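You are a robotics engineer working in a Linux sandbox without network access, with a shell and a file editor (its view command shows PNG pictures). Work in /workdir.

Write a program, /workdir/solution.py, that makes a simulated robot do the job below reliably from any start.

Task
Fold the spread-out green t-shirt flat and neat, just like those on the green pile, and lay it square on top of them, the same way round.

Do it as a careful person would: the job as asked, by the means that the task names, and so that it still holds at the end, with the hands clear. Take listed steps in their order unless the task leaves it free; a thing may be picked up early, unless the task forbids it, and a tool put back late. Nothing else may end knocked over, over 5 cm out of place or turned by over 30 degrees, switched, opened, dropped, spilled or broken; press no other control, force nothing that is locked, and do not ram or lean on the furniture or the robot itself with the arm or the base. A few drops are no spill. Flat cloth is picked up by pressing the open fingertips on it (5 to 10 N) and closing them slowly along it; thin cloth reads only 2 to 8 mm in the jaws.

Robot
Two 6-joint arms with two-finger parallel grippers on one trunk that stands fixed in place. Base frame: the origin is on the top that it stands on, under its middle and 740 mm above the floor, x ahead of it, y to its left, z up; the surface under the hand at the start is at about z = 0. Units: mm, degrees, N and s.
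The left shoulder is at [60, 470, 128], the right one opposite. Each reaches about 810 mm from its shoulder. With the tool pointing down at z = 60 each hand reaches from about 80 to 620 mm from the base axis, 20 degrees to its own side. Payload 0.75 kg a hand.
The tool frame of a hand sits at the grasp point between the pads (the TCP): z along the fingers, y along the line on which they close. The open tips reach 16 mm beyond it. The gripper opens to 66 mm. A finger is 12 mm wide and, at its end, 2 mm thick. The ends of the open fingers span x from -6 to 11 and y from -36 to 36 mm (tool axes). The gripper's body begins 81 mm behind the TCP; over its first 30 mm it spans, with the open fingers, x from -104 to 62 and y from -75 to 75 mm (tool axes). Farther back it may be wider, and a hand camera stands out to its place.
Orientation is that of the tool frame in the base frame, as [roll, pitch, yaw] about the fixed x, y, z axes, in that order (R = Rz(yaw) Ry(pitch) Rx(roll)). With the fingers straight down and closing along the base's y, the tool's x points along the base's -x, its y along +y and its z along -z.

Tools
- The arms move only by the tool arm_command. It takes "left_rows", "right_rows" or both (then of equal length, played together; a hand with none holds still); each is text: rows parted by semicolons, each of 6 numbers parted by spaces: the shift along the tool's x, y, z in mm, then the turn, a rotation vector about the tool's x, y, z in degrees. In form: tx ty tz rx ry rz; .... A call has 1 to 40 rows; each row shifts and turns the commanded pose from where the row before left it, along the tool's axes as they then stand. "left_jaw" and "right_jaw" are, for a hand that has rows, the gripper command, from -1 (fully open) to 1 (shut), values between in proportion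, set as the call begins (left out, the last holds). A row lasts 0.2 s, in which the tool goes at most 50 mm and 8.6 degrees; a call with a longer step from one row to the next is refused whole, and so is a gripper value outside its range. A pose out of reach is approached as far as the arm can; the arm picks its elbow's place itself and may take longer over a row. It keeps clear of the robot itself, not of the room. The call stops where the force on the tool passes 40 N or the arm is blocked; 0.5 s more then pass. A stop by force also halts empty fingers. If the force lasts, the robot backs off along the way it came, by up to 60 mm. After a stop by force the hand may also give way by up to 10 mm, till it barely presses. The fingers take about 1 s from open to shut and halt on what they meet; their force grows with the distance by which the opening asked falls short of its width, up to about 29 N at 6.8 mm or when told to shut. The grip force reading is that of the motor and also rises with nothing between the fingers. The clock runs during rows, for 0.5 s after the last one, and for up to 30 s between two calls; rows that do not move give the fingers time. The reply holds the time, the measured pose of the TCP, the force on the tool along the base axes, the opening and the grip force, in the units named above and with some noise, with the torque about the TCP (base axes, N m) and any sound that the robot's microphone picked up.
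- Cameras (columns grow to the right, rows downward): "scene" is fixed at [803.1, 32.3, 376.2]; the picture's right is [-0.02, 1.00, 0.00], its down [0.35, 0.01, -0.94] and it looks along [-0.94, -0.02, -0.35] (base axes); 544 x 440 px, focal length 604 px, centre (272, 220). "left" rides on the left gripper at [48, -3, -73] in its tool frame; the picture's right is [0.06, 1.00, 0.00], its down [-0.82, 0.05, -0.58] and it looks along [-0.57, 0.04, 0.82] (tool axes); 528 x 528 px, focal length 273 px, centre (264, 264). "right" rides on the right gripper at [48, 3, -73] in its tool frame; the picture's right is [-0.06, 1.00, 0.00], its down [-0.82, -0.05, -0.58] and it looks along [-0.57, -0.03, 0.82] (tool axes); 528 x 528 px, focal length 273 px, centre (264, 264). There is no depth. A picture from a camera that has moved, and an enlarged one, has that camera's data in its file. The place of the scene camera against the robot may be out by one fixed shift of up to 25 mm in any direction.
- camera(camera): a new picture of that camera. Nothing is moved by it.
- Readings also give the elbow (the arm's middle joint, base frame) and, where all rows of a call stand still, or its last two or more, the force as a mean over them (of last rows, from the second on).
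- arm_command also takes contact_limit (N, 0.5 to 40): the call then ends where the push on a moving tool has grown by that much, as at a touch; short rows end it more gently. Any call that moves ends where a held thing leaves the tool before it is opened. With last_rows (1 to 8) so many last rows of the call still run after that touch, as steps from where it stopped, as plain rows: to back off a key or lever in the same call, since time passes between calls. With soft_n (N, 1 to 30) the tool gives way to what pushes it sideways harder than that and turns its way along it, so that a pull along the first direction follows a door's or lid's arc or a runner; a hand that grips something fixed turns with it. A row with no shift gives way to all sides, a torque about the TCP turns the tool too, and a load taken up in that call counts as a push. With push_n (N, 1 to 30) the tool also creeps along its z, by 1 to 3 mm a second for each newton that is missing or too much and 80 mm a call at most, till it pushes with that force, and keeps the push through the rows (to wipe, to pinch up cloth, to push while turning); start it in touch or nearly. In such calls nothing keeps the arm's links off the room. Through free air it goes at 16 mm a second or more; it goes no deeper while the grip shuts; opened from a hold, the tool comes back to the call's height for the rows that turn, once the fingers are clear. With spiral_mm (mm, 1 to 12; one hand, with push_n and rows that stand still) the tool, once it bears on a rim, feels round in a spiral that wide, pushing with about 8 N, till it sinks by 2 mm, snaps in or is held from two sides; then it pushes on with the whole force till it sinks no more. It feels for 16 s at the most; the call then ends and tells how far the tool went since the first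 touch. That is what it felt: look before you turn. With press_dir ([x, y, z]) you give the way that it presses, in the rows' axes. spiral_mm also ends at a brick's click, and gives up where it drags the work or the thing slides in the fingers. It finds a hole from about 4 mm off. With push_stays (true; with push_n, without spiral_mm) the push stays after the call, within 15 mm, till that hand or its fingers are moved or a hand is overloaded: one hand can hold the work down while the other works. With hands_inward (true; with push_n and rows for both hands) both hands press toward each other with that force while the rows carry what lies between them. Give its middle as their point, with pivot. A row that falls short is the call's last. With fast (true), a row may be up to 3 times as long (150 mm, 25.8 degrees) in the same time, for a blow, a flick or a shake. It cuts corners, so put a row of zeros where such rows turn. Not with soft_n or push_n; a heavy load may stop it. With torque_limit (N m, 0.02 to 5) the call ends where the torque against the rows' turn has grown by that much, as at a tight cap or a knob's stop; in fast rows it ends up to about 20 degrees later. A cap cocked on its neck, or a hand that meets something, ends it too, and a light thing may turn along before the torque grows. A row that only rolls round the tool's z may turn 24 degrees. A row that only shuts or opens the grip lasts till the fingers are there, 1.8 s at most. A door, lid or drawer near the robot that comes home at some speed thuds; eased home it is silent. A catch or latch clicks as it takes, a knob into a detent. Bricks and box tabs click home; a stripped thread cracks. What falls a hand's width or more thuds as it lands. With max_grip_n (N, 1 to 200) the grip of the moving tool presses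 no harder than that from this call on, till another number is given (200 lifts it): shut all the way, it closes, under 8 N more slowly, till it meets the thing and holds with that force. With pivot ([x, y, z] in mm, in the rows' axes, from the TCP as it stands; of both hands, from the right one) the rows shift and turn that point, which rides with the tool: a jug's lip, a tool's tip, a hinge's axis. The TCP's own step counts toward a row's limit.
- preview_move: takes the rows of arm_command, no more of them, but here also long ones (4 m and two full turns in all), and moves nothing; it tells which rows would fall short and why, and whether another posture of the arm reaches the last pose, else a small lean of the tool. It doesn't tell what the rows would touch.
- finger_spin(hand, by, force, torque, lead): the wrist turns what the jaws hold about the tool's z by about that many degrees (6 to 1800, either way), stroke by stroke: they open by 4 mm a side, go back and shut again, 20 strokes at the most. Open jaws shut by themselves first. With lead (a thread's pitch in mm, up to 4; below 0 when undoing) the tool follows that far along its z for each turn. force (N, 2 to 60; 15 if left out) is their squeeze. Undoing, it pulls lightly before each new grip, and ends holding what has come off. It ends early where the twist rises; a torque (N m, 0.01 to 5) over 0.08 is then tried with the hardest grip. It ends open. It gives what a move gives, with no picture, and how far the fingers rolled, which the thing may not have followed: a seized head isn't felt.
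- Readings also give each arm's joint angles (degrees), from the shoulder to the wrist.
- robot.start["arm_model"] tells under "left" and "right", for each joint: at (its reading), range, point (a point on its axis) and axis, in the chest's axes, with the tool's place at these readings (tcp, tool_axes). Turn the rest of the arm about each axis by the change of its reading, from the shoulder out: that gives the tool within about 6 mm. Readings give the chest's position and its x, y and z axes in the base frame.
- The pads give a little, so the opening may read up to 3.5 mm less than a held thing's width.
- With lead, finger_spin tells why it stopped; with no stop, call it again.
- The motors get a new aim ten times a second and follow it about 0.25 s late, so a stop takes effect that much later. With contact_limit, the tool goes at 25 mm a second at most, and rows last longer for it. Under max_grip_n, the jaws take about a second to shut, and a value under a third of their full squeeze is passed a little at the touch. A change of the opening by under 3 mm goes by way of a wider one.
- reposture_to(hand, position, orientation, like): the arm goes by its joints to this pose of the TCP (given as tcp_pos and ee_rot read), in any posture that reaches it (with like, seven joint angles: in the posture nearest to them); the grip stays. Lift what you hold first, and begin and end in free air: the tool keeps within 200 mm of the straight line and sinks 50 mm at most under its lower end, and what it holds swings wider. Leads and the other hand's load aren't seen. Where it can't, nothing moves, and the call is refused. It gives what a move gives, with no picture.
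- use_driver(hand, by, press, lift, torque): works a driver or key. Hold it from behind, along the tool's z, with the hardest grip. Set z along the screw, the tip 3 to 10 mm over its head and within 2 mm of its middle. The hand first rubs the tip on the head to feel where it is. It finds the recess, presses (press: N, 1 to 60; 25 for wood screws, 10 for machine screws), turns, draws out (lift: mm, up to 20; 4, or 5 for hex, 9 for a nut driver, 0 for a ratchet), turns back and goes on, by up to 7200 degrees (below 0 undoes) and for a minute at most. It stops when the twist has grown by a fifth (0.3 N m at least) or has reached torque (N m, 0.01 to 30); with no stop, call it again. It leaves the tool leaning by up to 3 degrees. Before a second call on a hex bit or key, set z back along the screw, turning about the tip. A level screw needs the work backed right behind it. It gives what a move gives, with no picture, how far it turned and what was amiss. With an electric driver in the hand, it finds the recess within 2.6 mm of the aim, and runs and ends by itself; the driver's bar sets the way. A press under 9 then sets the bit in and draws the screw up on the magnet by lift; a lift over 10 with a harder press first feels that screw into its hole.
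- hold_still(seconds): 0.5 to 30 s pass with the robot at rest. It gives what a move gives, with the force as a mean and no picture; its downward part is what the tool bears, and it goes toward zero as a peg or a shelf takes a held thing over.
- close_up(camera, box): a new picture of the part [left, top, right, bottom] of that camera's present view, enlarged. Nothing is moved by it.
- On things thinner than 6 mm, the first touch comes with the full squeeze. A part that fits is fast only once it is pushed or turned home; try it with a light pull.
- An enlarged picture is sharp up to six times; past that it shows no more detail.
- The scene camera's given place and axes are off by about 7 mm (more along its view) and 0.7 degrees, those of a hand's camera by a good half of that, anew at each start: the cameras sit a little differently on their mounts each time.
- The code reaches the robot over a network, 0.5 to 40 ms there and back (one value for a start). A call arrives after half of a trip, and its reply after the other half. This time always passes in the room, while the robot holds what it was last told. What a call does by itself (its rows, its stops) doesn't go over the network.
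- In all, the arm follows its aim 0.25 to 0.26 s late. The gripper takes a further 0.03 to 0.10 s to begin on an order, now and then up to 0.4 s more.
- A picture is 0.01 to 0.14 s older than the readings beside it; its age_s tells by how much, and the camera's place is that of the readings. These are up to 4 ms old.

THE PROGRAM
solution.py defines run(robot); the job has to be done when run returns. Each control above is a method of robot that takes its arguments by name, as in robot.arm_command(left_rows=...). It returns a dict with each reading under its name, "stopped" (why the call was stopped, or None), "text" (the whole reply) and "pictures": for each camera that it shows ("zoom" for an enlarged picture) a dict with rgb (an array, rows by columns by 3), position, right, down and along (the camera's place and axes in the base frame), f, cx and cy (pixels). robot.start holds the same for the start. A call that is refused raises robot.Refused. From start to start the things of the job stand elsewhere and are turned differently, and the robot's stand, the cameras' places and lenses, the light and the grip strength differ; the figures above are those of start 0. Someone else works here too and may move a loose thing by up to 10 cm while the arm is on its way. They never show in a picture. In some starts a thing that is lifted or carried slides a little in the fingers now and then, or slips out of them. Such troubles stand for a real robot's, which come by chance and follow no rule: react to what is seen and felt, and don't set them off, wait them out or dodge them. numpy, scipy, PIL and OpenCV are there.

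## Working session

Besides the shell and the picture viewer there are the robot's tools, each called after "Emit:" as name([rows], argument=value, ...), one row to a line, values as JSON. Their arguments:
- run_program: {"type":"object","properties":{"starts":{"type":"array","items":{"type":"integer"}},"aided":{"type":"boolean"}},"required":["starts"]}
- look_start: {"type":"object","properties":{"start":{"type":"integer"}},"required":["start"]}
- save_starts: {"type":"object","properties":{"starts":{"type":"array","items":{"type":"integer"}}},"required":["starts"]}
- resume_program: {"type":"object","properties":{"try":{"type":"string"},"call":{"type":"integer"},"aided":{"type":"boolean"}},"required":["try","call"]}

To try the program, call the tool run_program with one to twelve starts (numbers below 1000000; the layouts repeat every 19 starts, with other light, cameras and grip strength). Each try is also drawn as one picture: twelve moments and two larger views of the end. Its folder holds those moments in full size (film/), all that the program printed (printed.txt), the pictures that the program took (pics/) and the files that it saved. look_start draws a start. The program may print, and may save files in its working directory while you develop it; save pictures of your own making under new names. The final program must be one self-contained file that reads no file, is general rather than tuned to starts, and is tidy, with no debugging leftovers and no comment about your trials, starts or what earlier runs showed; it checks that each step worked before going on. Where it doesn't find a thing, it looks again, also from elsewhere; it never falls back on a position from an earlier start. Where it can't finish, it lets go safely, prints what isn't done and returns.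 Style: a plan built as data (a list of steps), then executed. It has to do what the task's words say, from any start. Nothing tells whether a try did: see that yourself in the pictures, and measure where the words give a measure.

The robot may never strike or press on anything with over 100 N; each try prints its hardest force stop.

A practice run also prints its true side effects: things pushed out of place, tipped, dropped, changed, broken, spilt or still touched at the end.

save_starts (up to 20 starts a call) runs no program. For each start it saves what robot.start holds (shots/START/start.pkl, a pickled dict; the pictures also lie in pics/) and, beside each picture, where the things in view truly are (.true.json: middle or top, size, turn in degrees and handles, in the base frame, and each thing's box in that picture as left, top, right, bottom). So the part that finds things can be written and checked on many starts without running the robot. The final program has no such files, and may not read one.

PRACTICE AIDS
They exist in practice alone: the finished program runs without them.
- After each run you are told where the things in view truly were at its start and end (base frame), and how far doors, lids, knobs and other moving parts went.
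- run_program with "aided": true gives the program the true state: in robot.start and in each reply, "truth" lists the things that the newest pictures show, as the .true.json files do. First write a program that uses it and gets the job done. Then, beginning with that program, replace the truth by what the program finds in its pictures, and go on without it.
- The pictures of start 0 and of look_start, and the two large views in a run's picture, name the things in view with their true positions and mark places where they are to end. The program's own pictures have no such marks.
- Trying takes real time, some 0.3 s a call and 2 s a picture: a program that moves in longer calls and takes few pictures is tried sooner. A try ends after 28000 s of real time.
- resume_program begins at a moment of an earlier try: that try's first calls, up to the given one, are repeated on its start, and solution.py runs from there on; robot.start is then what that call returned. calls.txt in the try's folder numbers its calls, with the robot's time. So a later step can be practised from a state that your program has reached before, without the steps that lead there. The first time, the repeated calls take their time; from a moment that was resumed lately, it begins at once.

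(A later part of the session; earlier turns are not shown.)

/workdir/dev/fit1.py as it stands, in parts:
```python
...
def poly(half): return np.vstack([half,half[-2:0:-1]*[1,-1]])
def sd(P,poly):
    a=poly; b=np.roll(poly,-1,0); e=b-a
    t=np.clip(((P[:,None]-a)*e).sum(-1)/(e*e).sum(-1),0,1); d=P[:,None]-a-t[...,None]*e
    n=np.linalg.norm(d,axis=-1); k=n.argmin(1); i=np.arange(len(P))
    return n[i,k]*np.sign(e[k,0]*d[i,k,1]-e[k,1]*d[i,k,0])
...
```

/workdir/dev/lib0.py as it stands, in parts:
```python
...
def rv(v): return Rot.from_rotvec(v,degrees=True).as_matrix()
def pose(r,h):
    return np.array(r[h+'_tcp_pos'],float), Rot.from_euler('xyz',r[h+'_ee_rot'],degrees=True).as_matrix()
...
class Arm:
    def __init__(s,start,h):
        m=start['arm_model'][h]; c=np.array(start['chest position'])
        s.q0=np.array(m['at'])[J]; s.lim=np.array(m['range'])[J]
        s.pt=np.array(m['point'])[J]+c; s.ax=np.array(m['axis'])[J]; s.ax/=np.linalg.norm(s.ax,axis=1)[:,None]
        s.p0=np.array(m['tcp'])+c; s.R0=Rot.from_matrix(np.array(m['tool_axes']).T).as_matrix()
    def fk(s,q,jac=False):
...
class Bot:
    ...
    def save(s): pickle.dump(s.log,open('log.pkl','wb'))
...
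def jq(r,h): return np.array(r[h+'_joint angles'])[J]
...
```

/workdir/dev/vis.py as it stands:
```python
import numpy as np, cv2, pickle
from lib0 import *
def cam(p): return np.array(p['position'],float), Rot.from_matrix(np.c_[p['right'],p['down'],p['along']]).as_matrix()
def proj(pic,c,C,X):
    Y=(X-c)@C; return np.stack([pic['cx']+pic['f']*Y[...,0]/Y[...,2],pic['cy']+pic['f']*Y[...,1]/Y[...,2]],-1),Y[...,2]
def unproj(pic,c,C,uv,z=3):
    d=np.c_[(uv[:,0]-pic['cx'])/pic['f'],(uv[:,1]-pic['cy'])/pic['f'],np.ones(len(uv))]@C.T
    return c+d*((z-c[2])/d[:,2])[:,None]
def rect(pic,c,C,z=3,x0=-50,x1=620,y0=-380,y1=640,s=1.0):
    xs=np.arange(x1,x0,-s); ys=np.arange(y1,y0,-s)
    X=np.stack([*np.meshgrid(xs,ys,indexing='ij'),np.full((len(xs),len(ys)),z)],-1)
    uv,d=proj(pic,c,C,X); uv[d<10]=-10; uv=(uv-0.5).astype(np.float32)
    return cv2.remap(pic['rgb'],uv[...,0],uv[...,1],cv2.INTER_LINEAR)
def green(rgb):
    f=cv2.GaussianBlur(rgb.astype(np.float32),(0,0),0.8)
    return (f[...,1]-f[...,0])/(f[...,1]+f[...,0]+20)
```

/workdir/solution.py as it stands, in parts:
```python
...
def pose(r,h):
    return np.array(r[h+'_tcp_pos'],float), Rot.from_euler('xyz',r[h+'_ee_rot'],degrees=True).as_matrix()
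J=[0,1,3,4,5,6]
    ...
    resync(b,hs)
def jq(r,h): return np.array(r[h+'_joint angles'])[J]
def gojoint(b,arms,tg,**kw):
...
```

```bash
cd /workdir/dev; cat > fit2.py <<'EOF'
from fit1 import *
V,half=pickle.load(open('views.pkl','rb'))
V=[v for v in V if np.abs(v['x'][:3]).max()<40]
for v in V:
    c,C=cam(v['pic']); U=(unproj(v['pic'],c+v['x'][:3],rv(v['x'][3:])@C,v['E'])[:,:2]-v['O'])@v['A']
    v['E']=v['E'][np.abs(sd(U,poly(half)))<6]; v['U']=U[np.abs(sd(U,poly(half)))<6]
    v['q']=jq(v['last'],v['h']); v['arm']=Arm(v['st'],v['h']); v['p'],v['R'],Jm,P=v['arm'].fk(v['q'],True); v['ax']=Jm[3:].T/200*180/np.pi; v['P']=P
    v['c'],v['C']=c,C
free=np.ones(half.shape,bool); free[0,1]=False; free[-1,1]=False
U=np.vstack([v['U'] for v in V])[::3]
def mk(p): hh=half.copy(); hh[free]=p; return hh
half=mk(least_squares(lambda p:np.r_[sd(U,poly(mk(p))),0.3*(p-half[free])],half[free]+0.01,loss='soft_l1').x); print(half.round(1).tolist())
pl=poly(half)
def joints(v,dq):
    R=np.eye(3); t=np.zeros(3)
    for i in range(6):
        Q=rv(v['ax'][i]*dq[i]); t=t+R@(v['P'][i]-Q@v['P'][i]); R=R@Q
    return R,t
def mount(v,m): return v['c']+v['R']@m[:3], rv(v['R']@m[3:6])@v['C']
def mA(v,x):
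    c,C=mount(v,x); R,t=joints(v,x[6:12]); return R@c+t,R@C
def mA2(v,x):
    c,C=mA(v,x); R=rv(x[15:18]); return R@(c-v['P'][0])+v['P'][0]+x[12:15],R@C
def mB(v,x):
    c,C=mount(v,x); R=rv(x[9:12]); return R@(c-v['p'])+v['p']+x[6:9],R@C
def mC(v,x):
    c,C=mount(v,x); R,t=joints(v,x[6:12]); return R@(c-v['p'])+v['p']+x[12:15],R@C
def grav(v):
    P=v['P']; pts=[((P[1]+P[2])/2,0.8,1),((P[2]+P[4])/2,0.8,2),((P[4]*.6+v['p']*.4),1.0,4)]
    return np.array([sum(m*np.cross(x-P[i],[0,0,-1])@v['ax'][i] for x,m,k in pts if k>=i or (k==4)) for i in range(6)])/300
for v in V: v['g']=grav(v)
def mD(v,x):
    c,C=mount(v,x); dq=x[6:12].copy(); dq[1:5]+=x[15:19]*v['g'][1:5]; R,t=joints(v,dq); return R@c+t+x[12:15],R@C
def mE(v,x):
    c,C=mount(v,x); dq=x[6:12].copy(); R,t=joints(v,dq); return R@c+t+x[12:15],R@C
if __name__=='__main__':
  np.set_printoptions(linewidth=200,suppress=True)
  for s in (0,1,2,5):
    for h in ('left','right'):
        W=[v for v in V if v['s']==s and v['h']==h]
        for name,m,n in (('joint',mA,12),('joint+t',mE,15),('joint+base',mA2,18),('rot@tcp',mB,12),('jointrot@tcp',mC,15),('joint+grav',mD,19)):
            f=lambda x:np.concatenate([sd((unproj(v['pic'],*m(v,x),v['E'][::4])[:,:2]-v['O'])@v['A'],pl) for v in W]+[x*0.3])
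            x=least_squares(f,np.zeros(n),loss='soft_l1',f_scale=3).x
            print(s,h,'%-12s rms %.2f'%(name,np.sqrt(np.mean(f(x)**2))),x.round(1))
EOF
time python3 fit2.py
```

```text
[[-0.3, 0.0], [0.2, 166.2], [266.0, 166.0], [249.8, 205.6], [343.4, 260.2], [385.2, 191.2], [406.5, 151.8], [441.7, 65.0], [452.0, 54.7], [440.7, 34.7], [436.1, 0.0]]
0 left joint        rms 1.25 [ 1.6 -0.2  2.4 -0.1  0.   2.  -0.2 -0.5  0.4  0.9 -1.3  2.5]
0 left joint+t      rms 1.20 [ 1.1 -0.6  3.2 -0.1  0.1  1.1 -0.4 -0.3  0.3  0.9 -1.4  1.4 -1.9 -0.3  2.4]
0 left joint+base   rms 1.12 [ 0.6 -1.   1.6 -0.1  0.2  1.1 -0.1  0.7 -0.   0.9 -1.3  1.6 -2.1  0.5  0.  -0.5 -0.6  0.1]
0 left rot@tcp      rms 2.79 [  1.8  -1.  -10.   -0.1   0.3   0.9   3.7  -6.6  -8.3  -1.9   0.6   1.6]
0 left jointrot@tcp rms 1.33 [ 1.8 -2.4 -0.  -0.2  0.1  0.8 -0.2  0.2  0.2  1.1 -1.9  1.1  1.  -2.1  0.9]
0 left joint+grav   rms 1.14 [ 1.1 -2.3  0.3 -0.1  0.1 -0.6 -0.4  0.5 -0.9  0.8 -1.1 -0.3 -3.4  1.  -0.8 -0.1  0.3 -1.8 -1.3]
0 right joint        rms 1.28 [ 4.5  0.1 -0.5  0.2  0.  -2.5  1.1  0.1 -0.3 -2.2 -1.4  0.7]
0 right joint+t      rms 1.19 [ 3.9  1.7  0.4  0.2  0.1 -0.3  0.8  0.1 -0.2 -2.2 -1.5 -1.8 -3.7  0.6  0.6]
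0 right joint+base   rms 1.19 [ 3.9  1.6  0.1  0.2  0.1 -0.3  0.4  0.2 -0.2 -2.2 -1.5 -1.7 -3.6  0.5  0.3  0.  -0.1  0.4]
0 right rot@tcp      rms 5.15 [  7.3   3.6 -10.1   0.5  -0.1  -0.6  -4.6  12.5  -7.2  -0.7  -3.9   1.5]
0 right jointrot@tcp rms 2.26 [ 6.2  1.8 -2.   0.1 -0.2  1.4  0.8 -0.1 -0.1 -2.8 -1.6 -3.3 -3.3  6.2 -0.5]
0 right joint+grav   rms 1.14 [ 4.   1.6  1.5  0.2  0.1  0.   0.8  0.  -0.9 -2.3 -1.5 -2.1 -4.3  0.3  1.7  0.   0.4  0.2  1. ]
1 left joint        rms 1.50 [ 0.4 -2.3  5.3 -0.5 -0.4 -0.4 -0.1  0.  -0.  -1.5  0.8  2.9]
1 left joint+t      rms 0.97 [ 0.2 -4.2  3.5 -0.5 -0.3 -1.3  0.4  0.5  0.  -1.5  0.8  2.4  6.5 -0.4  3.9]
1 left joint+base   rms 0.94 [ 0.4 -4.1  3.4 -0.4 -0.3 -1.4  0.3  0.7 -0.  -1.4  0.8  2.4  7.2  0.2  3.8  0.  -0.3 -0.3]
1 left rot@tcp      rms 2.76 [ 2.4 -2.5  8.4  0.2 -0.8 -4.9  2.1  0.3  5.2  2.4 -1.4 -1.4]
1 left jointrot@tcp rms 1.37 [ 1.3 -4.7  4.4 -0.5 -0.4 -2.   0.6  0.3  0.3 -1.8  1.   1.9  5.3  0.3  0.5]
1 left joint+grav   rms 0.96 [ 0.3 -4.   3.5 -0.4 -0.3 -1.3  0.4  0.8  0.1 -1.5  0.7  2.4  5.8  0.2  4.1 -0.1 -0.1 -0.3 -0. ]
1 right joint        rms 2.10 [-10.3  20.3   0.9   0.5   0.5  22.5  -0.5  -0.3  -0.1  -1.4   2.8 -20.5]
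1 right joint+t      rms 1.10 [-2.4  3.8 -1.7  0.2  0.2  1.2  0.5  0.1 -0.1 -1.4  3.1  1.5 11.9  0.7  1.8]
1 right joint+base   rms 1.04 [-2.5  3.6 -2.6  0.1  0.2  1.   0.3  0.5 -0.2 -1.4  3.1  1.8 12.   0.3  0.2  0.2 -0.4  0.3]
1 right rot@tcp      rms 6.09 [ -9.5  14.8  22.9   1.5   0.8   3.8   2.  -14.3  22.8  -3.5  -0.6   0.9]
1 right jointrot@tcp rms 2.11 [-2.1  9.7  5.6  0.2 -0.1  9.4  0.5  0.1  0.1 -1.7  3.5 -6.5  7.4 -5.7  6. ]
1 right joint+grav   rms 1.04 [-2.3  3.3 -1.9  0.1  0.2  0.6  0.4  0.  -1.5 -1.4  3.1  2.  10.7  0.9  1.3  0.1  0.9 -0.3 -0. ]
2 left joint        rms 1.41 [ 0.5 -1.4 -0.4 -0.1  0.1  0.3 -0.2  0.2 -0.5  0.4 -0.6  2.1]
2 left joint+t      rms 1.29 [-0.3  0.1  0.8 -0.   0.2  1.1 -0.5  0.4 -0.5  0.4 -0.8  2.6 -4.3  0.5  2.7]
2 left joint+base   rms 1.14 [-0.3 -0.5 -1.1  0.1  0.2  0.3 -0.1  1.2 -0.8  0.4 -0.7  2.1 -3.   1.2  0.2 -0.3 -0.8  0.1]
2 left rot@tcp      rms 2.45 [ 1.7 -2.7 -6.3 -0.1  0.2 -1.5 -1.6 -4.8 -4.4 -1.1 -0.4  0.6]
2 left jointrot@tcp rms 1.59 [-0.7 -0.7  1.1 -0.1  0.2  1.5 -0.4 -0.2 -0.2  0.5 -0.8  3.  -0.7 -0.2  2.7]
2 left joint+grav   rms 1.22 [-0.2  0.3 -0.3  0.   0.2  1.1 -0.4  0.5 -0.5  0.3 -0.8  2.6 -4.3  1.3  1.4  0.  -0.1 -0.9  0.7]
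2 right joint        rms 1.34 [ 3.   2.1 -0.5 -0.1 -0.3  0.8  1.  -0.2 -0.  -2.  -1.5 -1.9]
2 right joint+t      rms 1.16 [ 3.2  0.1 -0.  -0.1 -0.3 -0.6  0.4  0.1 -0.  -2.1 -1.7 -0.9 -5.2  2.5  2.9]
2 right joint+base   rms 1.14 [ 3.3  0.3 -0.8 -0.1 -0.3 -0.7  0.2  0.4 -0.1 -2.1 -1.7 -0.7 -5.   2.2  1.7  0.2 -0.2  0.2]
2 right rot@tcp      rms 3.98 [  3.7   5.1 -14.3   0.3  -0.2   0.8  -1.8   8.3 -10.4  -0.3  -3.5   1.8]
2 right jointrot@tcp rms 1.74 [ 6.2  1.5 -2.  -0.1 -0.6  1.3  0.6 -0.  -0.  -2.7 -2.  -2.8 -3.5  5.4  0.8]
2 right joint+grav   rms 1.14 [ 3.3  0.2 -2.2 -0.1 -0.3 -0.8  0.4  0.1 -0.5 -2.1 -1.7 -0.7 -5.1  2.6  0.2  0.   0.3 -1.  -1.2]
5 left joint        rms 1.58 [ 1.6 -1.1 -0.9  0.2  0.1  2.  -0.3 -0.  -0.6  2.5 -1.   4.7]
5 left joint+t      rms 1.24 [ 0.2 -1.3  3.   0.1  0.2  1.9 -0.6 -0.2 -0.7  2.5 -1.2  4.5 -6.2  2.5  0.9]
5 left joint+base   rms 1.10 [-0.4 -2.1  2.8  0.   0.2  1.6 -0.4  0.  -0.6  2.4 -1.3  3.8 -7.3  1.8  0.7 -0.4  0.4  0.4]
5 left rot@tcp      rms 5.48 [ -6.5 -10.5 -13.6  -1.1   1.5   1.3   4.7  -4.8  -7.4  -4.4   3.8   4. ]
5 left jointrot@tcp rms 2.24 [ -4.5 -12.9  -0.3  -0.1   0.5  -9.1  -0.8  -0.4  -0.4   3.4  -1.5  -7.   -0.9  -0.3   4.8]
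5 left joint+grav   rms 1.20 [ 0.1 -2.   3.1  0.2  0.1  0.6 -0.7  0.5 -1.2  2.5 -1.2  3.1 -7.8  4.2  1.3 -0.1  0.1 -0.7 -0.4]
5 right joint        rms 1.30 [ 3.8 -2.7 -2.8  0.2 -0.1 -3.7  0.1 -0.  -0.3 -1.6  0.7  7. ]
5 right joint+t      rms 1.05 [ 4.4 -0.1 -3.3  0.1 -0.1 -0.1  0.3  0.3 -0.1 -1.6  0.5  3.5  2.5  0.9  3. ]
5 right joint+base   rms 1.01 [ 4.3 -0.1 -3.9  0.  -0.1  0.1  0.1  0.4 -0.1 -1.6  0.5  3.3  2.2  0.9  2.1  0.  -0.3  0.1]
5 right rot@tcp      rms 3.21 [ 5.3  3.7  0.6 -0.2 -0.4  5.   2.4 -1.7  4.  -1.7 -1.5  1.8]
5 right jointrot@tcp rms 1.11 [ 5.5 -0.6 -2.3 -0.1 -0.3  0.4  0.5  0.1  0.1 -2.   0.6  3.2  2.9 -0.4  2. ]
5 right joint+grav   rms 1.01 [ 4.2 -0.2 -3.3  0.1 -0.1 -0.2  0.2  0.7 -1.4 -1.6  0.7  3.5  1.  -0.4  2.4 -0.1  0.5 -0.9 -0.6]
real	0m33.878s
user	0m59.756s
sys	0m1.036s
```

```bash
cd /workdir/dev; cat > core.py <<'EOF'
"""Fold the spread-out t-shirt like those on the pile and lay it on top of them."""
import cv2
import numpy as np
from scipy.optimize import least_squares
from scipy.spatial.transform import Rotation

HANDS = ("left", "right")
SIDE = {"left": 1.0, "right": -1.0}
UP = np.array([0.0, 0.0, 1.0])
DOWN = np.diag([-1.0, 1.0, -1.0])
TIP = np.array([2.5, 0.0, 16.0])
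LENS = np.array([48.0, 0.0, -73.0])
JOINTS = [0, 1, 3, 4, 5, 6]
FULL_OPENING = 66.0
CLOTH_Z = 3.0


class Trouble(Exception):
    """A step did not work."""


# ---------------------------------------------------------------- geometry

def turn(vector):
    """Rotation matrix of a rotation vector given in degrees."""
    return cv2.Rodrigues(np.radians(np.asarray(vector, float)))[0]


def turn_of(matrix):
    return Rotation.from_matrix(matrix).as_rotvec(degrees=True)


def unit(vector):
    return np.asarray(vector, float) / np.linalg.norm(vector)


def heading(vector):
    return np.degrees(np.arctan2(vector[1], vector[0]))


def direction(angle):
    return np.array([np.cos(np.radians(angle)), np.sin(np.radians(angle))])


def at(point, z):
    return np.array([point[0], point[1], z], float)


def tool(yaw, lean=(0.0, 0.0)):
    """Fingers down, the camera facing along yaw, then the tips swung out by the vector lean."""
    return turn([lean[1], -lean[0], 0.0]) @ turn(UP * yaw) @ DOWN


def blend(a, b, share):
    return a[0] + (b[0] - a[0]) * share, turn(turn_of(b[1] @ a[1].T) * share) @ a[1]


def edge_distance(points, polygon):
    """Signed distance of points from a closed polygon."""
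    side = np.roll(polygon, -1, 0) - polygon
    offset = points[:, None] - polygon
    share = np.clip((offset * side).sum(-1) / (side * side).sum(-1), 0, 1)
    offset = offset - share[..., None] * side
    nearest = (offset * offset).sum(-1).argmin(1)
    offset, side = offset[np.arange(len(points)), nearest], side[nearest]
    return np.hypot(*offset.T) * np.sign(side[:, 0] * offset[:, 1] - side[:, 1] * offset[:, 0])


# ---------------------------------------------------------------- arms

class Arm:
    """Kinematics of one arm, with the errors that the calibration finds."""

    ERROR_SPREAD = np.array([0.6, 0.6, 0.6, 2.5, 2.5, 3.0] + [5.0] * 3 + [2.5] * 3 + [0.3] * 3)

    def __init__(self, start, hand):
        model, chest = start["arm_model"][hand], np.array(start["chest position"])
        self.hand = hand
        self.home = np.array(model["at"])[JOINTS]
        self.limits = np.array(model["range"])[JOINTS]
        self.points = np.array(model["point"])[JOINTS] + chest
        self.axes = np.array([unit(model["axis"][j]) for j in JOINTS])
        self.tcp = np.array(model["tcp"]) + chest
        self.frame = Rotation.from_matrix(np.array(model["tool_axes"]).T).as_matrix()
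        self.shoulder = self.points[1]
        self.errors = np.zeros(15)

    def chain(self, joints):
        """The TCP pose as the motors reckon it, and the joints' points and axes."""
        frame, shift, points, axes = np.eye(3), np.zeros(3), [], []
        for point, axis, angle in zip(self.points, self.axes, joints - self.home):
            points.append(frame @ point + shift)
            axes.append(frame @ axis)
            frame = frame @ turn(axis * angle)
            shift = points[-1] - frame @ point
        return frame @ self.tcp + shift, frame @ self.frame, np.array(points), np.array(axes)

    def solve(self, pose, joints):
        """Joint angles near the given ones for a TCP pose, or None if there are none."""
        for _ in range(40):
            place, frame, points, axes = self.chain(joints)
            miss = np.r_[pose[0] - place, 3.5 * turn_of(pose[1] @ frame.T)]
            if np.linalg.norm(miss) < 0.05:
                return joints
            jacobian = np.c_[np.radians(np.cross(axes, place - points)), 3.5 * axes].T
            step = np.linalg.solve(jacobian.T @ jacobian + 0.01 * np.eye(6), jacobian.T @ miss)
            joints = joints + step * min(1.0, 20.0 / np.abs(step).max())
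        return None

    def tip(self, joints):
        """True pose of the fingertips at these joint readings."""
        place, frame = self.chain(joints + self.errors[:6])[:2]
        return place + self.errors[6:9] + frame @ TIP, frame

    def joints_for(self, tip, near, margin=3.0):
        """Joint readings that truly put the fingertips at a pose, or None if out of reach."""
        joints = self.solve((tip[0] - tip[1] @ TIP - self.errors[6:9], tip[1]), near + self.errors[:6])
        if joints is None:
            return None
        joints = joints - self.errors[:6]
        inside = (joints > self.limits[:, 0] + margin) & (joints < self.limits[:, 1] - margin)
        return joints if inside.all() else None
EOF
cat > views.py <<'EOF'
from core import *
import pickle
st=pickle.load(open('../shots/0/start.pkl','rb'))
A=Arm(st,'left')
half=np.array([[0,0],[0,166.2],[266,166],[250,205.6],[343.4,260],[385,191],[406.5,152],[441.7,65],[452,54.7],[440.7,34.7],[436,0]])
poly=np.vstack([half,half[-2:0:-1]*[1,-1]])
pts=[];nrm=[]
for a,b in zip(poly,np.roll(poly,-1,0)):
    n=int(np.linalg.norm(b-a)/15)+1
    for t in (np.arange(n)+.5)/n: pts.append(a+(b-a)*t+[70,0]); nrm.append(unit([(b-a)[1],-(b-a)[0]]))
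pts=np.c_[np.array(pts),np.full(len(pts),3)]; nrm=np.array(nrm)
T=Rotation.from_matrix(np.array([[0.06,1,0],[-.82,0.05,-.58],[-.57,0.04,.82]]).T).as_matrix()
fm=np.zeros((528,528),np.uint8)
cv2.fillPoly(fm,[np.array([[0,260],[185,195],[185,250],[75,528],[0,528]]),np.array([[528,260],[345,195],[345,250],[455,528],[528,528]])],1)
def camof(q,e):
    p,R=A.chain(q+e[:6])[:2]; return p+e[6:9]+R@(LENS+e[9:12]),R@turn(e[12:])@T
def info(q):
    c,C=camof(q,np.zeros(15)); Y=(pts-c)@C; uv=264+273*Y[:,:2]/Y[:,2:]
    ok=(Y[:,2]>30)&(uv.min(1)>5)&(uv.max(1)<522); ok[ok]&=fm[uv[ok,1].astype(int),uv[ok,0].astype(int)]==0
    Jm=[]
    for i in range(15):
        e=np.zeros(15); e[i]=A.ERROR_SPREAD[i]*.01; c2,C2=camof(q,e); d=Y[ok]@C2.T; X=c2+d*((3-c2[2])/d[:,2])[:,None]
        Jm.append(((X-pts[ok])[:,:2]*nrm[ok]).sum(1)/.01)
    P=pts[ok,:2]-[300,0]; N=nrm[ok]
    Jm+= [N[:,0]*100,N[:,1]*100,(P[:,0]*N[:,1]-P[:,1]*N[:,0])*.2,(P*N).sum(1)*.1]
    Jm=np.array(Jm).T/5
    return Jm.T@Jm, ok
if __name__=='__main__':
  rng=np.random.default_rng(0); C=[]
  while len(C)<700:
    p=np.array([rng.integers(15,48)*10,rng.integers(15,36)*10,rng.integers(12,42)*10.]); yaw=rng.integers(-22,15)*10; lean=rng.integers(-9,10,2)*5
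    if np.hypot(*lean)>45: continue
    q0=A.home.copy(); q0[5]=np.clip(50+yaw,-170,170)
    q=A.joints_for((p,tool(yaw,lean)),q0,10)
    if q is None or q[4]<25 or abs(q[3])>70: continue
    I,ok=info(q)
    if ok.mean()>0.45: C.append((p,yaw,lean,q,I,ok))
  W=[]
  for p,y in (([480,150,5],-90),([110,150,5],-90),([300,0,5],-90),([300,-50,5],0),([300,200,5],90),([400,400,60],90)):
    q=A.joints_for((np.array(p,float),tool(y)),A.home); p0=A.tip(q)[0]; Jt=[]
    for i in range(15):
        A.errors=np.zeros(15); A.errors[i]=A.ERROR_SPREAD[i]*.01; Jt.append((A.tip(q)[0]-p0)/.01)
    A.errors=np.zeros(15); P=p0[:2]-[300,0]
    Jt+=[[100,0,0],[0,100,0],[-P[1]*.2,P[0]*.2,0],[P[0]*.1,P[1]*.1,0]]; W.append(np.array(Jt).T)
  W=np.vstack(W)
  cost=lambda S:np.sqrt(np.trace(W@np.linalg.inv(np.eye(19)+sum(C[i][4] for i in S))@W.T)/6)
  for n in (4,5,6):
    S=list(range(n))
    for it in range(4):
        for k in range(n): S[k]=min(range(len(C)),key=lambda i:cost(S[:k]+[i]+S[k+1:]) if i not in S[:k]+S[k+1:] else 1e9)
    print(n,cost(S))
    for i in sorted(S,key=lambda i:C[i][3][5]): print('  ',C[i][0],C[i][1],C[i][2],C[i][3].round(),C[i][5].mean().round(2))
  print('best cover')
  for c in sorted(C,key=lambda c:-c[5].mean())[:10]: print('  ',c[0],c[1],c[2],c[3].round(),c[5].mean().round(2))
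EOF
time python3 views.py
python3 - <<'EOF'
from vis import *
for s in range(19):
    d=pickle.load(open(f'../shots/{s}/start.pkl','rb')); o=[]
    for h in ('left','right'):
        pic=d['pictures'][h]; f=cv2.GaussianBlur(pic['rgb'].astype(np.float32),(0,0),1); col=f[:,264].min(1)
        r=np.argmax(col>170); o.append(unproj(pic,*cam(pic),np.array([[264,r]]),0)[0,:2].round())
    print(s,o)
EOF
```

```text
4 1.7543590273668932
   [460. 240. 360.] -170 [  0 -45] [  11.   13.   57.   44.   97. -148.] 0.83
   [150. 150. 370.] -160 [40  5] [ 98.   0.  69. -44. 115. -79.] 0.83
   [380. 180. 140.] -40 [-40 -10] [ 29.  37.  59.  30. 114.  -6.] 0.67
   [160. 230. 160.] -40 [  5 -40] [ 50. -43. 145.  29.  46.  -4.] 0.71
5 1.3170225018681754
   [200. 350. 140.] -140 [ 25 -30] [  19.  -65.  155.   23.   57. -128.] 0.82
   [460. 320. 210.] -120 [15  0] [ 24.   3.  88.  -6.  75. -95.] 0.82
   [450. 330. 190.] -90 [-20 -40] [  1.  21.  78.  40. 102. -88.] 0.89
   [170. 340. 170.] -20 [-35 -25] [ 11. -20. 130.  30. 101. -12.] 0.71
   [170. 150. 130.] -90 [35 10] [ 92.   4. 109. -35.  81.  12.] 0.69
6 1.151426005708551
   [200. 350. 140.] -140 [ 25 -30] [  19.  -65.  155.   23.   57. -128.] 0.82
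   [450. 200. 400.] -150 [40 20] [  53.   25.   29.  -47.  108. -120.] 0.56
   [460. 260. 140.] -100 [-35 -20] [ 15.  41.  51.  30. 115. -78.] 0.75
   [150. 310. 170.] -120 [35  0] [102. -36. 137. -34.  87. -14.] 0.7
   [270. 270. 130.] -30 [ 35 -25] [ 51. -36. 149. -24.  27.  39.] 0.51
   [300. 250. 280.] 60 [-20 -40] [15. -7. 98. 44. 98. 78.] 0.88
best cover
   [170. 350. 320.] -60 [ 10 -35] [ -1. -51. 115.  36. 102. -49.] 0.98
   [170. 340. 370.] -80 [  5 -30] [ 15. -42.  98.  29. 108. -52.] 0.94
   [250. 280. 410.] 80 [  5 -40] [ 16. -26.  86.  37.  99. 109.] 0.93
   [400. 300. 390.] -170 [ 10 -25] [  15.   -1.   60.   22.  103. -147.] 0.93
   [210. 220. 370.] -160 [ 25 -10] [ 75. -20.  84. -22.  98. -92.] 0.9
   [350. 290. 320.] -160 [ 15 -25] [  21.  -19.   94.   18.   81. -138.] 0.9
   [340. 310. 370.] -160 [  0 -15] [  21.   -5.   65.   15.  113. -133.] 0.9
   [190. 340. 380.] -10 [  0 -25] [ 16. -33.  90.  26. 113.  19.] 0.9
   [230. 290. 400.] -90 [  5 -30] [ 26. -27.  83.  25. 103. -54.] 0.89
   [330. 310. 320.] -160 [  5 -15] [  23.  -14.   86.   12.   97. -135.] 0.89
0 [array([577., 148.]), array([ 550., -112.])]
1 [array([634., 349.]), array([565., -73.])]
2 [array([522., 108.]), array([ 509., -290.])]
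3 [array([519., 293.]), array([529., -42.])]
4 [array([559., 411.]), array([550., -57.])]
5 [array([588., 146.]), array([ 559., -213.])]
6 [array([574., 145.]), array([ 554., -181.])]
7 [array([522., 173.]), array([ 523., -136.])]
8 [array([229., 129.]), array([ 549., -188.])]
9 [array([557.,  83.]), array([ 613., -253.])]
10 [array([595., 172.]), array([ 558., -150.])]
11 [array([682., 183.]), array([ 595., -154.])]
12 [array([551., 152.]), array([540., -92.])]
13 [array([580., 235.]), array([ 553., -138.])]
14 [array([503., 293.]), array([495.,   0.])]
15 [array([540., 175.]), array([ 568., -159.])]
16 [array([540., 203.]), array([ 661., -138.])]
17 [array([567., 220.]), array([ 581., -192.])]
18 [array([574., 279.]), array([585., -60.])]
real	0m8.371s
user	0m8.370s
sys	0m0.100s
```

```bash
cd /workdir/dev; python3 - <<'EOF'
from vis import *
from PIL import Image
out=[]
for h in ('left','right'):
    acc=np.zeros((528,528))
    for s in range(19):
        d=pickle.load(open(f'../shots/{s}/start.pkl','rb')); rgb=d['pictures'][h]['rgb']
        f=cv2.GaussianBlur(rgb.astype(np.float32),(0,0),1)
        acc+=cv2.morphologyEx(((f.max(2)<80)&(f.max(2)-f.min(2)<13)).astype(np.uint8),cv2.MORPH_OPEN,np.ones((5,5)))
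    im=np.dstack([np.sqrt(acc/19)*255]*3).astype(np.uint8)
    P=np.array([[0,255],[178,192],[198,245],[110,440],[92,528],[0,528]])
    for Q in (P,P*[-1,1]+[528,0]): cv2.polylines(im,[Q],True,(255,0,0))
    out.append(im)
Image.fromarray(np.hstack(out)).save('../pics/m.png')
EOF
```

```text
(no output)
```

View /workdir/pics/m.png

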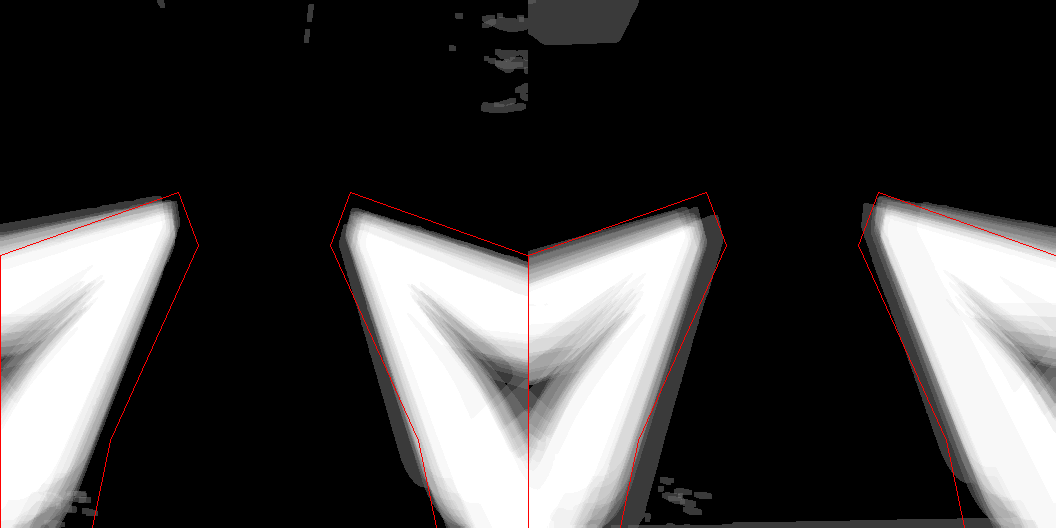

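```bash
cd /workdir/dev; cat >> core.py <<'EOF'


class Hands:
    """Moves the fingertips along true paths in the base frame."""

    def __init__(self, robot):
        self.robot = robot
        self.reading = robot.start
        self.arms = {hand: Arm(robot.start, hand) for hand in HANDS}
        self.aim = {hand: self.joints(hand) for hand in HANDS}

    def joints(self, hand):
        frame = Rotation.from_euler("xyz", self.reading[hand + "_ee_rot"], degrees=True).as_matrix()
        coarse = np.array(self.reading[hand + "_joint angles"])[JOINTS]
        fine = self.arms[hand].solve((np.array(self.reading[hand + "_tcp_pos"]), frame), coarse)
        return fine if fine is not None and np.abs(fine - coarse).max() < 1 else coarse

    def tip(self, hand):
        return self.arms[hand].tip(self.joints(hand))

    def aimed_tip(self, hand):
        return self.arms[hand].tip(self.aim[hand])

    def play(self, tracks, **options):
        """Runs tracks of joint angles, one for each hand and all of one length."""
        count = len(next(iter(tracks.values())))
        for first in range(0, count, 40):
            rows = {}
            for hand, track in tracks.items():
                part = [self.aim[hand]] + list(track[first:first + 40])
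                poses = [self.arms[hand].chain(joints)[:2] for joints in part]
                steps = [np.r_[a[1].T @ (b[0] - a[0]), turn_of(a[1].T @ b[1])] for a, b in zip(poses, poses[1:])]
                rows[hand + "_rows"] = ";".join(" ".join(f"{v:.3f}" for v in step) for step in steps)
                self.aim[hand] = part[-1]
            self.reading = self.robot.arm_command(**rows, **options)
            if self.reading["stopped"] or any("out of reach" in key for key in self.reading):
                for hand in tracks:
                    self.aim[hand] = self.joints(hand)
                raise Trouble(f"a move was cut short ({self.reading['stopped'] or 'out of reach'})")

    def follow(self, paths, speed=150.0, **options):
        """Leads the fingertips through lists of poses, in step with each other."""
        tracks = {hand: [] for hand in paths}
        before = {hand: self.aimed_tip(hand) for hand in paths}
        for poses in zip(*paths.values()):
            after = dict(zip(paths, poses))
            rows = max(max(np.linalg.norm(after[h][0] - before[h][0]) / (0.2 * speed),
                           np.linalg.norm(turn_of(after[h][1] @ before[h][1].T)) / 8.0) for h in paths)
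            rows = max(1, int(np.ceil(rows - 0.01)))
            for hand, track in tracks.items():
                for row in range(1, rows + 1):
                    pose = blend(before[hand], after[hand], row / rows)
                    joints = self.arms[hand].joints_for(pose, track[-1] if track else self.aim[hand])
                    if joints is None:
                        raise Trouble(f"the {hand} hand cannot reach {pose[0].round()}")
                    track.append(joints)
            before = after
        self.play(tracks, **options)

    def posture(self, hand, pose):
        """Joint angles for a pose with the elbow up and the wrist bent down, or None."""
        arm = self.arms[hand]
        swing = -SIDE[hand] * heading(pose[0] - arm.shoulder)
        roll = (swing + SIDE[hand] * heading(-pose[1][:, 0]) + 180) % 360 - 180
        for guess in (roll, roll - 360 * np.sign(roll)):
            joints = arm.joints_for(pose, np.array([swing, 0.0, 90.0, 0.0, 80.0, guess]))
            if joints is not None and joints[4] > 5:
                return joints
        return None

    def travel(self, poses, **options):
        """Takes empty hands to poses by their joints, through free air."""
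        goals = {hand: self.posture(hand, pose) for hand, pose in poses.items()}
        for hand, goal in goals.items():
            if goal is None:
                raise Trouble(f"the {hand} hand cannot reach {poses[hand][0].round()}")
        for count in range(1, 120):
            tracks = {hand: np.linspace(self.aim[hand], goal, count + 1) for hand, goal in goals.items()}
            if all(self.is_gentle(hand, track) for hand, track in tracks.items()):
                break
        self.play({hand: track[1:] for hand, track in tracks.items()}, **options)

    def is_gentle(self, hand, track):
        if np.abs(track[1] - track[0]).max() > 12:
            return False
        poses = [self.arms[hand].chain(joints)[:2] for joints in track]
        return all(np.linalg.norm(b[0] - a[0]) < 48 and np.linalg.norm(turn_of(a[1].T @ b[1])) < 8.4
                   for a, b in zip(poses, poses[1:]))

    def stay(self, hands, rows=1, **options):
        self.play({hand: [self.aim[hand]] * rows for hand in hands}, **options)


def jaws(hands, opening):
    return {hand + "_jaw": 1.0 - 2.0 * opening / FULL_OPENING for hand in hands}


# ---------------------------------------------------------------- pictures

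FINGER_IN_PICTURE = np.array([[0, 215], [182, 186], [203, 240], [135, 450], [120, 528], [0, 528]]) / 528.0


class View:
    """A picture of a hand camera, sorted into cloth, background and what the robot hides."""

    def __init__(self, hands, hand):
        picture = hands.robot.camera(camera=hand)["pictures"][hand]
        self.arm, self.joints = hands.arms[hand], hands.joints(hand)
        self.rgb, self.focal = picture["rgb"], picture["f"]
        self.middle = np.array([picture["cx"], picture["cy"]])
        place, frame = self.arm.chain(self.joints)[:2]
        axes = Rotation.from_matrix(np.c_[picture["right"], picture["down"], picture["along"]]).as_matrix()
        self.mount = frame.T @ (picture["position"] - place), frame.T @ axes
        red, green, blue = cv2.split(cv2.GaussianBlur(self.rgb.astype(np.float32), (0, 0), 0.8))
        self.cloth = ((green - red) > 0.11 * (green + red + 20)) & (green > blue)
        self.hidden = np.zeros(self.cloth.shape, np.uint8)
        for finger in (FINGER_IN_PICTURE, FINGER_IN_PICTURE * [-1, 1] + [1, 0]):
            cv2.fillPoly(self.hidden, [np.int32(finger * self.cloth.shape[::-1])], 1)
        other = HANDS[hand == "left"]
        self.hide_arm(hands.arms[other], hands.joints(other))

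    def hide_arm(self, arm, joints):
        place, frame, points = arm.chain(joints + arm.errors[:6])[:3]
        balls = [(p, 60.0) for p in np.linspace(points[2], points[4], 8)]
        balls += [(place + frame @ [x, y, z], radius) for x, y, z, radius in
                  [(0, 0, -160, 70), (0, 40, -95, 60), (0, -40, -95, 60), (-70, 0, -115, 65), (50, 0, -80, 45),
                   (0, 30, -45, 40), (0, -30, -45, 40), (0, 30, -5, 30), (0, -30, -5, 30)]]
        for centre, radius in balls:
            pixel, depth = self.project(centre)
            if depth > radius and np.abs(pixel).max() < 2000:
                cv2.circle(self.hidden, tuple(int(v) for v in pixel), int(1.2 * self.focal * radius / depth), 1, -1)

    def camera(self, errors=None):
        errors = self.arm.errors if errors is None else errors
        place, frame = self.arm.chain(self.joints + errors[:6])[:2]
        return place + errors[6:9] + frame @ (self.mount[0] + errors[9:12]), frame @ turn(errors[12:]) @ self.mount[1]

    def project(self, points):
        place, axes = self.camera()
        local = (points - place) @ axes
        return self.middle + self.focal * local[..., :2] / np.maximum(local[..., 2:], 1.0), local[..., 2]

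    def on_plane(self, pixels, z, errors=None):
        place, axes = self.camera(errors)
        rays = np.c_[(pixels - self.middle) / self.focal, np.ones(len(pixels))] @ axes.T
        return place[:2] + rays[:, :2] * ((z - place[2]) / np.minimum(rays[:, 2:], -1e-3))

    def sample(self, image, points, outside=0):
        pixels, depth = self.project(points)
        pixels[depth < 20] = -9
        pixels = np.clip(pixels - 0.5, -9, 9999).astype(np.float32)
        return cv2.remap(image, pixels[..., 0], pixels[..., 1], cv2.INTER_LINEAR, borderValue=outside)

    def edge_pixels(self):
        """Pixels on the outer edge of the cloth that nothing hides."""
        outlines = cv2.findContours(self.cloth.astype(np.uint8), cv2.RETR_EXTERNAL, cv2.CHAIN_APPROX_NONE)[0]
        outlines = [line[:, 0] for line in outlines if cv2.contourArea(line) > 600]
        pixels = np.vstack(outlines + [np.zeros((0, 2), int)])
        blocked = cv2.dilate(self.hidden, np.ones((5, 5), np.uint8), borderValue=1)
        return pixels[blocked[pixels[:, 1], pixels[:, 0]] == 0] + 0.5


class TopView:
    """Several views merged on a level plane; rows run along x and columns along y."""

    CORNER = np.array([-80.0, -500.0])
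    SIZE = np.array([780.0, 1260.0])

    def __init__(self, views, z=CLOTH_Z, cell=2.0):
        self.cell, self.z = cell, z
        cells = np.stack(np.indices((self.SIZE / cell).astype(int)), -1)
        points = np.dstack([self.place(cells), np.full(cells.shape[:2], z)])
        votes, weight, colour = 0.0, 0.0, 0.0
        for view in views:
            offset = points - view.camera()[0]
            sharpness = (offset[..., 2] ** 2 / (offset * offset).sum(-1)) ** 3
            share = (view.sample(view.hidden.astype(np.float32), points, 1) == 0) * sharpness
            votes = votes + share * view.sample(view.cloth.astype(np.float32), points)
            colour = colour + share[..., None] * view.sample(view.rgb, points)
            weight = weight + share
        self.seen = weight > 0.004
        self.cloth = self.seen & (votes > 0.5 * weight)
        self.rgb = (colour / np.maximum(weight, 1e-9)[..., None]).astype(np.uint8)

    def place(self, cells):
        return self.CORNER + np.asarray(cells) * self.cell

    def cells(self, places):
        return (np.asarray(places) - self.CORNER) / self.cell

    def patches(self, least_area=8000.0):
        """Outlines of the pieces of cloth, the largest first."""
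        mask = cv2.morphologyEx(self.cloth.astype(np.uint8), cv2.MORPH_OPEN, np.ones((3, 3), np.uint8))
        lines = cv2.findContours(mask, cv2.RETR_EXTERNAL, cv2.CHAIN_APPROX_NONE)[0]
        lines = sorted(lines, key=cv2.contourArea, reverse=True)
        return [self.place(line[:, 0, ::-1]) for line in lines if cv2.contourArea(line) * self.cell ** 2 > least_area]


# ---------------------------------------------------------------- the shirt

class Frame:
    """A place and heading on the table: u runs along the heading, v to its left."""

    def __init__(self, origin, angle):
        self.origin, self.angle = np.array(origin, float), angle
        self.axes = np.array([direction(angle), direction(angle + 90)])

    def world(self, local):
        return self.origin + np.asarray(local, float) @ self.axes

    def local(self, world):
        return (np.asarray(world)[..., :2] - self.origin) @ self.axes.T


# Half the outline of a common t-shirt in units of its length, from the hem's middle round to the neck's.
TEE = np.array([[0, 0], [0, 0.37], [0.59, 0.37], [0.55, 0.46], [0.76, 0.57], [0.85, 0.42], [0.90, 0.33],
                [0.975, 0.145], [1.0, 0.12], [0.975, 0.075], [0.965, 0]])
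HEM_CORNER, ARMPIT, CUFF_LOW, CUFF_TOP, SHOULDER, NECK_PEAK = 1, 2, 3, 4, 6, 8


def whole(half):
    return np.vstack([half, half[-2:0:-1] * [1, -1]])


def find_tee(views, halves):
    """The frame and half outline, out of those offered, that best cover the cloth."""
    top = TopView(views, cell=10.0)
    evidence = np.float32(np.where(top.cloth, 1.0, -1.0) * top.seen)
    best = (-np.inf, None, None)
    for half in halves:
        centre = np.array([half[:, 0].max() / 2, 0.0])
        for angle in range(-180, 180, 6):
            corners = Frame((0, 0), angle).world(whole(half) - centre) / top.cell + 40
            stencil = cv2.fillPoly(np.zeros((81, 81), np.float32), [np.int32(corners[:, ::-1] * 16)], 1.0, shift=4)
            _, score, _, cell = cv2.minMaxLoc(cv2.filter2D(evidence, -1, stencil, borderType=cv2.BORDER_CONSTANT))
            score /= stencil.sum() ** 0.5
            if score > best[0]:
                best = score, Frame(top.place(cell[::-1]) - centre[0] * direction(angle), angle), half
    return best[1:]


def calibrate(arms, views):
    """Fits the errors of both arms together with the spread shirt's frame and outline."""
    frame, guess = find_tee(views, [TEE * length for length in (380, 415, 450, 490, 530)])
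    edges = []
    for view in views:
        pixels = view.edge_pixels()
        pixels = pixels[np.abs(edge_distance(frame.local(view.on_plane(pixels, CLOTH_Z)), whole(guess))) < 70]
        edges.append(pixels[::max(1, len(pixels) // 70)])

    def unpack(x):
        errors = dict(zip(HANDS, x[:30].reshape(2, 15) * Arm.ERROR_SPREAD))
        half = guess * (1 + 0.05 * x[33]) + 5.0 * x[34:].reshape(-1, 2) * (guess != 0)
        return errors, Frame(frame.origin + 30 * x[30:32], frame.angle + 5 * x[32]), half

    def misses(x):
        errors, shirt, half = unpack(x)
        points = [view.on_plane(pixels, CLOTH_Z, errors[view.arm.hand]) for view, pixels in zip(views, edges)]
        return edge_distance(shirt.local(np.vstack(points)), whole(half))

    x = np.zeros(34 + guess.size)
    for spread in (20.0, 8.0, 3.0, 1.5):
        def cost(x):
            miss = misses(x) / spread
            return np.r_[0.6 * np.sign(miss) * np.sqrt(np.log1p(miss * miss)), x]
        x = least_squares(cost, x, method="lm", diff_step=None, max_nfev=10 * len(x), xtol=1e-3, ftol=1e-3).x
    errors, frame, half = unpack(x)
    for hand in HANDS:
        arms[hand].errors = errors[hand]
    fits = [np.median(np.abs(part)) if len(part) else np.inf
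            for part in np.split(misses(x), np.cumsum([len(pixels) for pixels in edges])[:-1])]
    return frame, half, np.array(fits)


# Fingertip place, yaw and lean of the left hand for looking; the right hand mirrors them.
SURVEY = [((200, 350, 170), -140, (25, -30)),
          ((460, 320, 210), -120, (15, 0)),
          ((450, 330, 190), -90, (-20, -40)),
          ((190, 210, 180), -90, (35, 10)),
          ((190, 340, 190), -20, (-30, -25)),
          ((190, 340, 380), -10, (0, -25))]


def look_pose(hand, place, yaw, lean):
    side = SIDE[hand]
    return np.array(place) * [1, side, 1], tool(side * yaw, np.array(lean) * [1, side])


def look_from(hands, stations):
    views = []
    for station in stations:
        hands.travel({hand: look_pose(hand, *station) for hand in HANDS}, **jaws(HANDS, FULL_OPENING))
        views += [View(hands, hand) for hand in HANDS]
    return views
EOF
cat > devlog.py <<'EOF'


import os, time, pickle
np.set_printoptions(linewidth=200, suppress=True, precision=1)
START = int(os.getcwd().split('start')[-1].split('_')[0]) if 'start' in os.getcwd() else -1
class Spy:
    def __init__(s, robot):
        s.r = robot; s.start = robot.start; s.Refused = robot.Refused; s.log = []; s.hands = None; s.n = 0; s.t0 = time.time()
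    def __getattr__(s, name):
        def call(**kw):
            r = getattr(s.r, name)(**kw); s.n += 1
            s.log.append((name, kw, dict(r), {h: q.copy() for h, q in s.hands.aim.items()} if s.hands else None))
            return r
        return call
    def save(s, **extra):
        pickle.dump(dict(start=dict(s.start), log=s.log, **extra), open('log.pkl', 'wb'))
def note(hands, text):
    r = hands.reading; line = f"[{hands.robot.n}] t={r['t']} real={time.time()-hands.robot.t0:.0f} {text}"
    for h in HANDS:
        line += f" | {h[0]} tip {hands.tip(h)[0]} aim {hands.aimed_tip(h)[0]} Fz {r[h+'_contact_force'][2]} w {r[h+'_width']} g {r[h+'_finger_force']}"
    with open('notes.txt', 'a') as f: f.write(line + '\n')
def save_top(top, name, marks=()):
    im = top.rgb.copy()
    for line in top.patches(): cv2.polylines(im, [np.int32(top.cells(line)[:, ::-1])], True, (255, 255, 255)) if False else None
    for m in marks: cv2.circle(im, tuple(int(round(v)) for v in top.cells(m[:2])[::-1]), 3, (255, 0, 255), 1)
    cv2.imwrite(name + '.png', im[::-1, ::-1, ::-1])
EOF
cat > exp.py <<'EOF'
def run(robot):
    spy = Spy(robot); hands = spy.hands = Hands(spy)
    views = look_from(hands, SURVEY)
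    t=time.process_time()
    frame, half, fits = calibrate(hands.arms, views)
    print('cpu',time.process_time()-t, 'fits', fits)
    print('hem corners', frame.world(half[1]), frame.world(half[1]*[1,-1]), 'neck', frame.world(half[-1]), 'len', half[8], 'cuff', half[4])
    for h in HANDS: print(hands.arms[h].errors)
    save_top(TopView(views,cell=1.0), 'top0', frame.world(whole(half)))
    spy.save()
EOF
cat > build.sh <<'EOF'
cd /workdir/dev; cat core.py devlog.py ${1:-exp.py} > ../solution.py
EOF
sh build.sh
```

```text
(no output)
```

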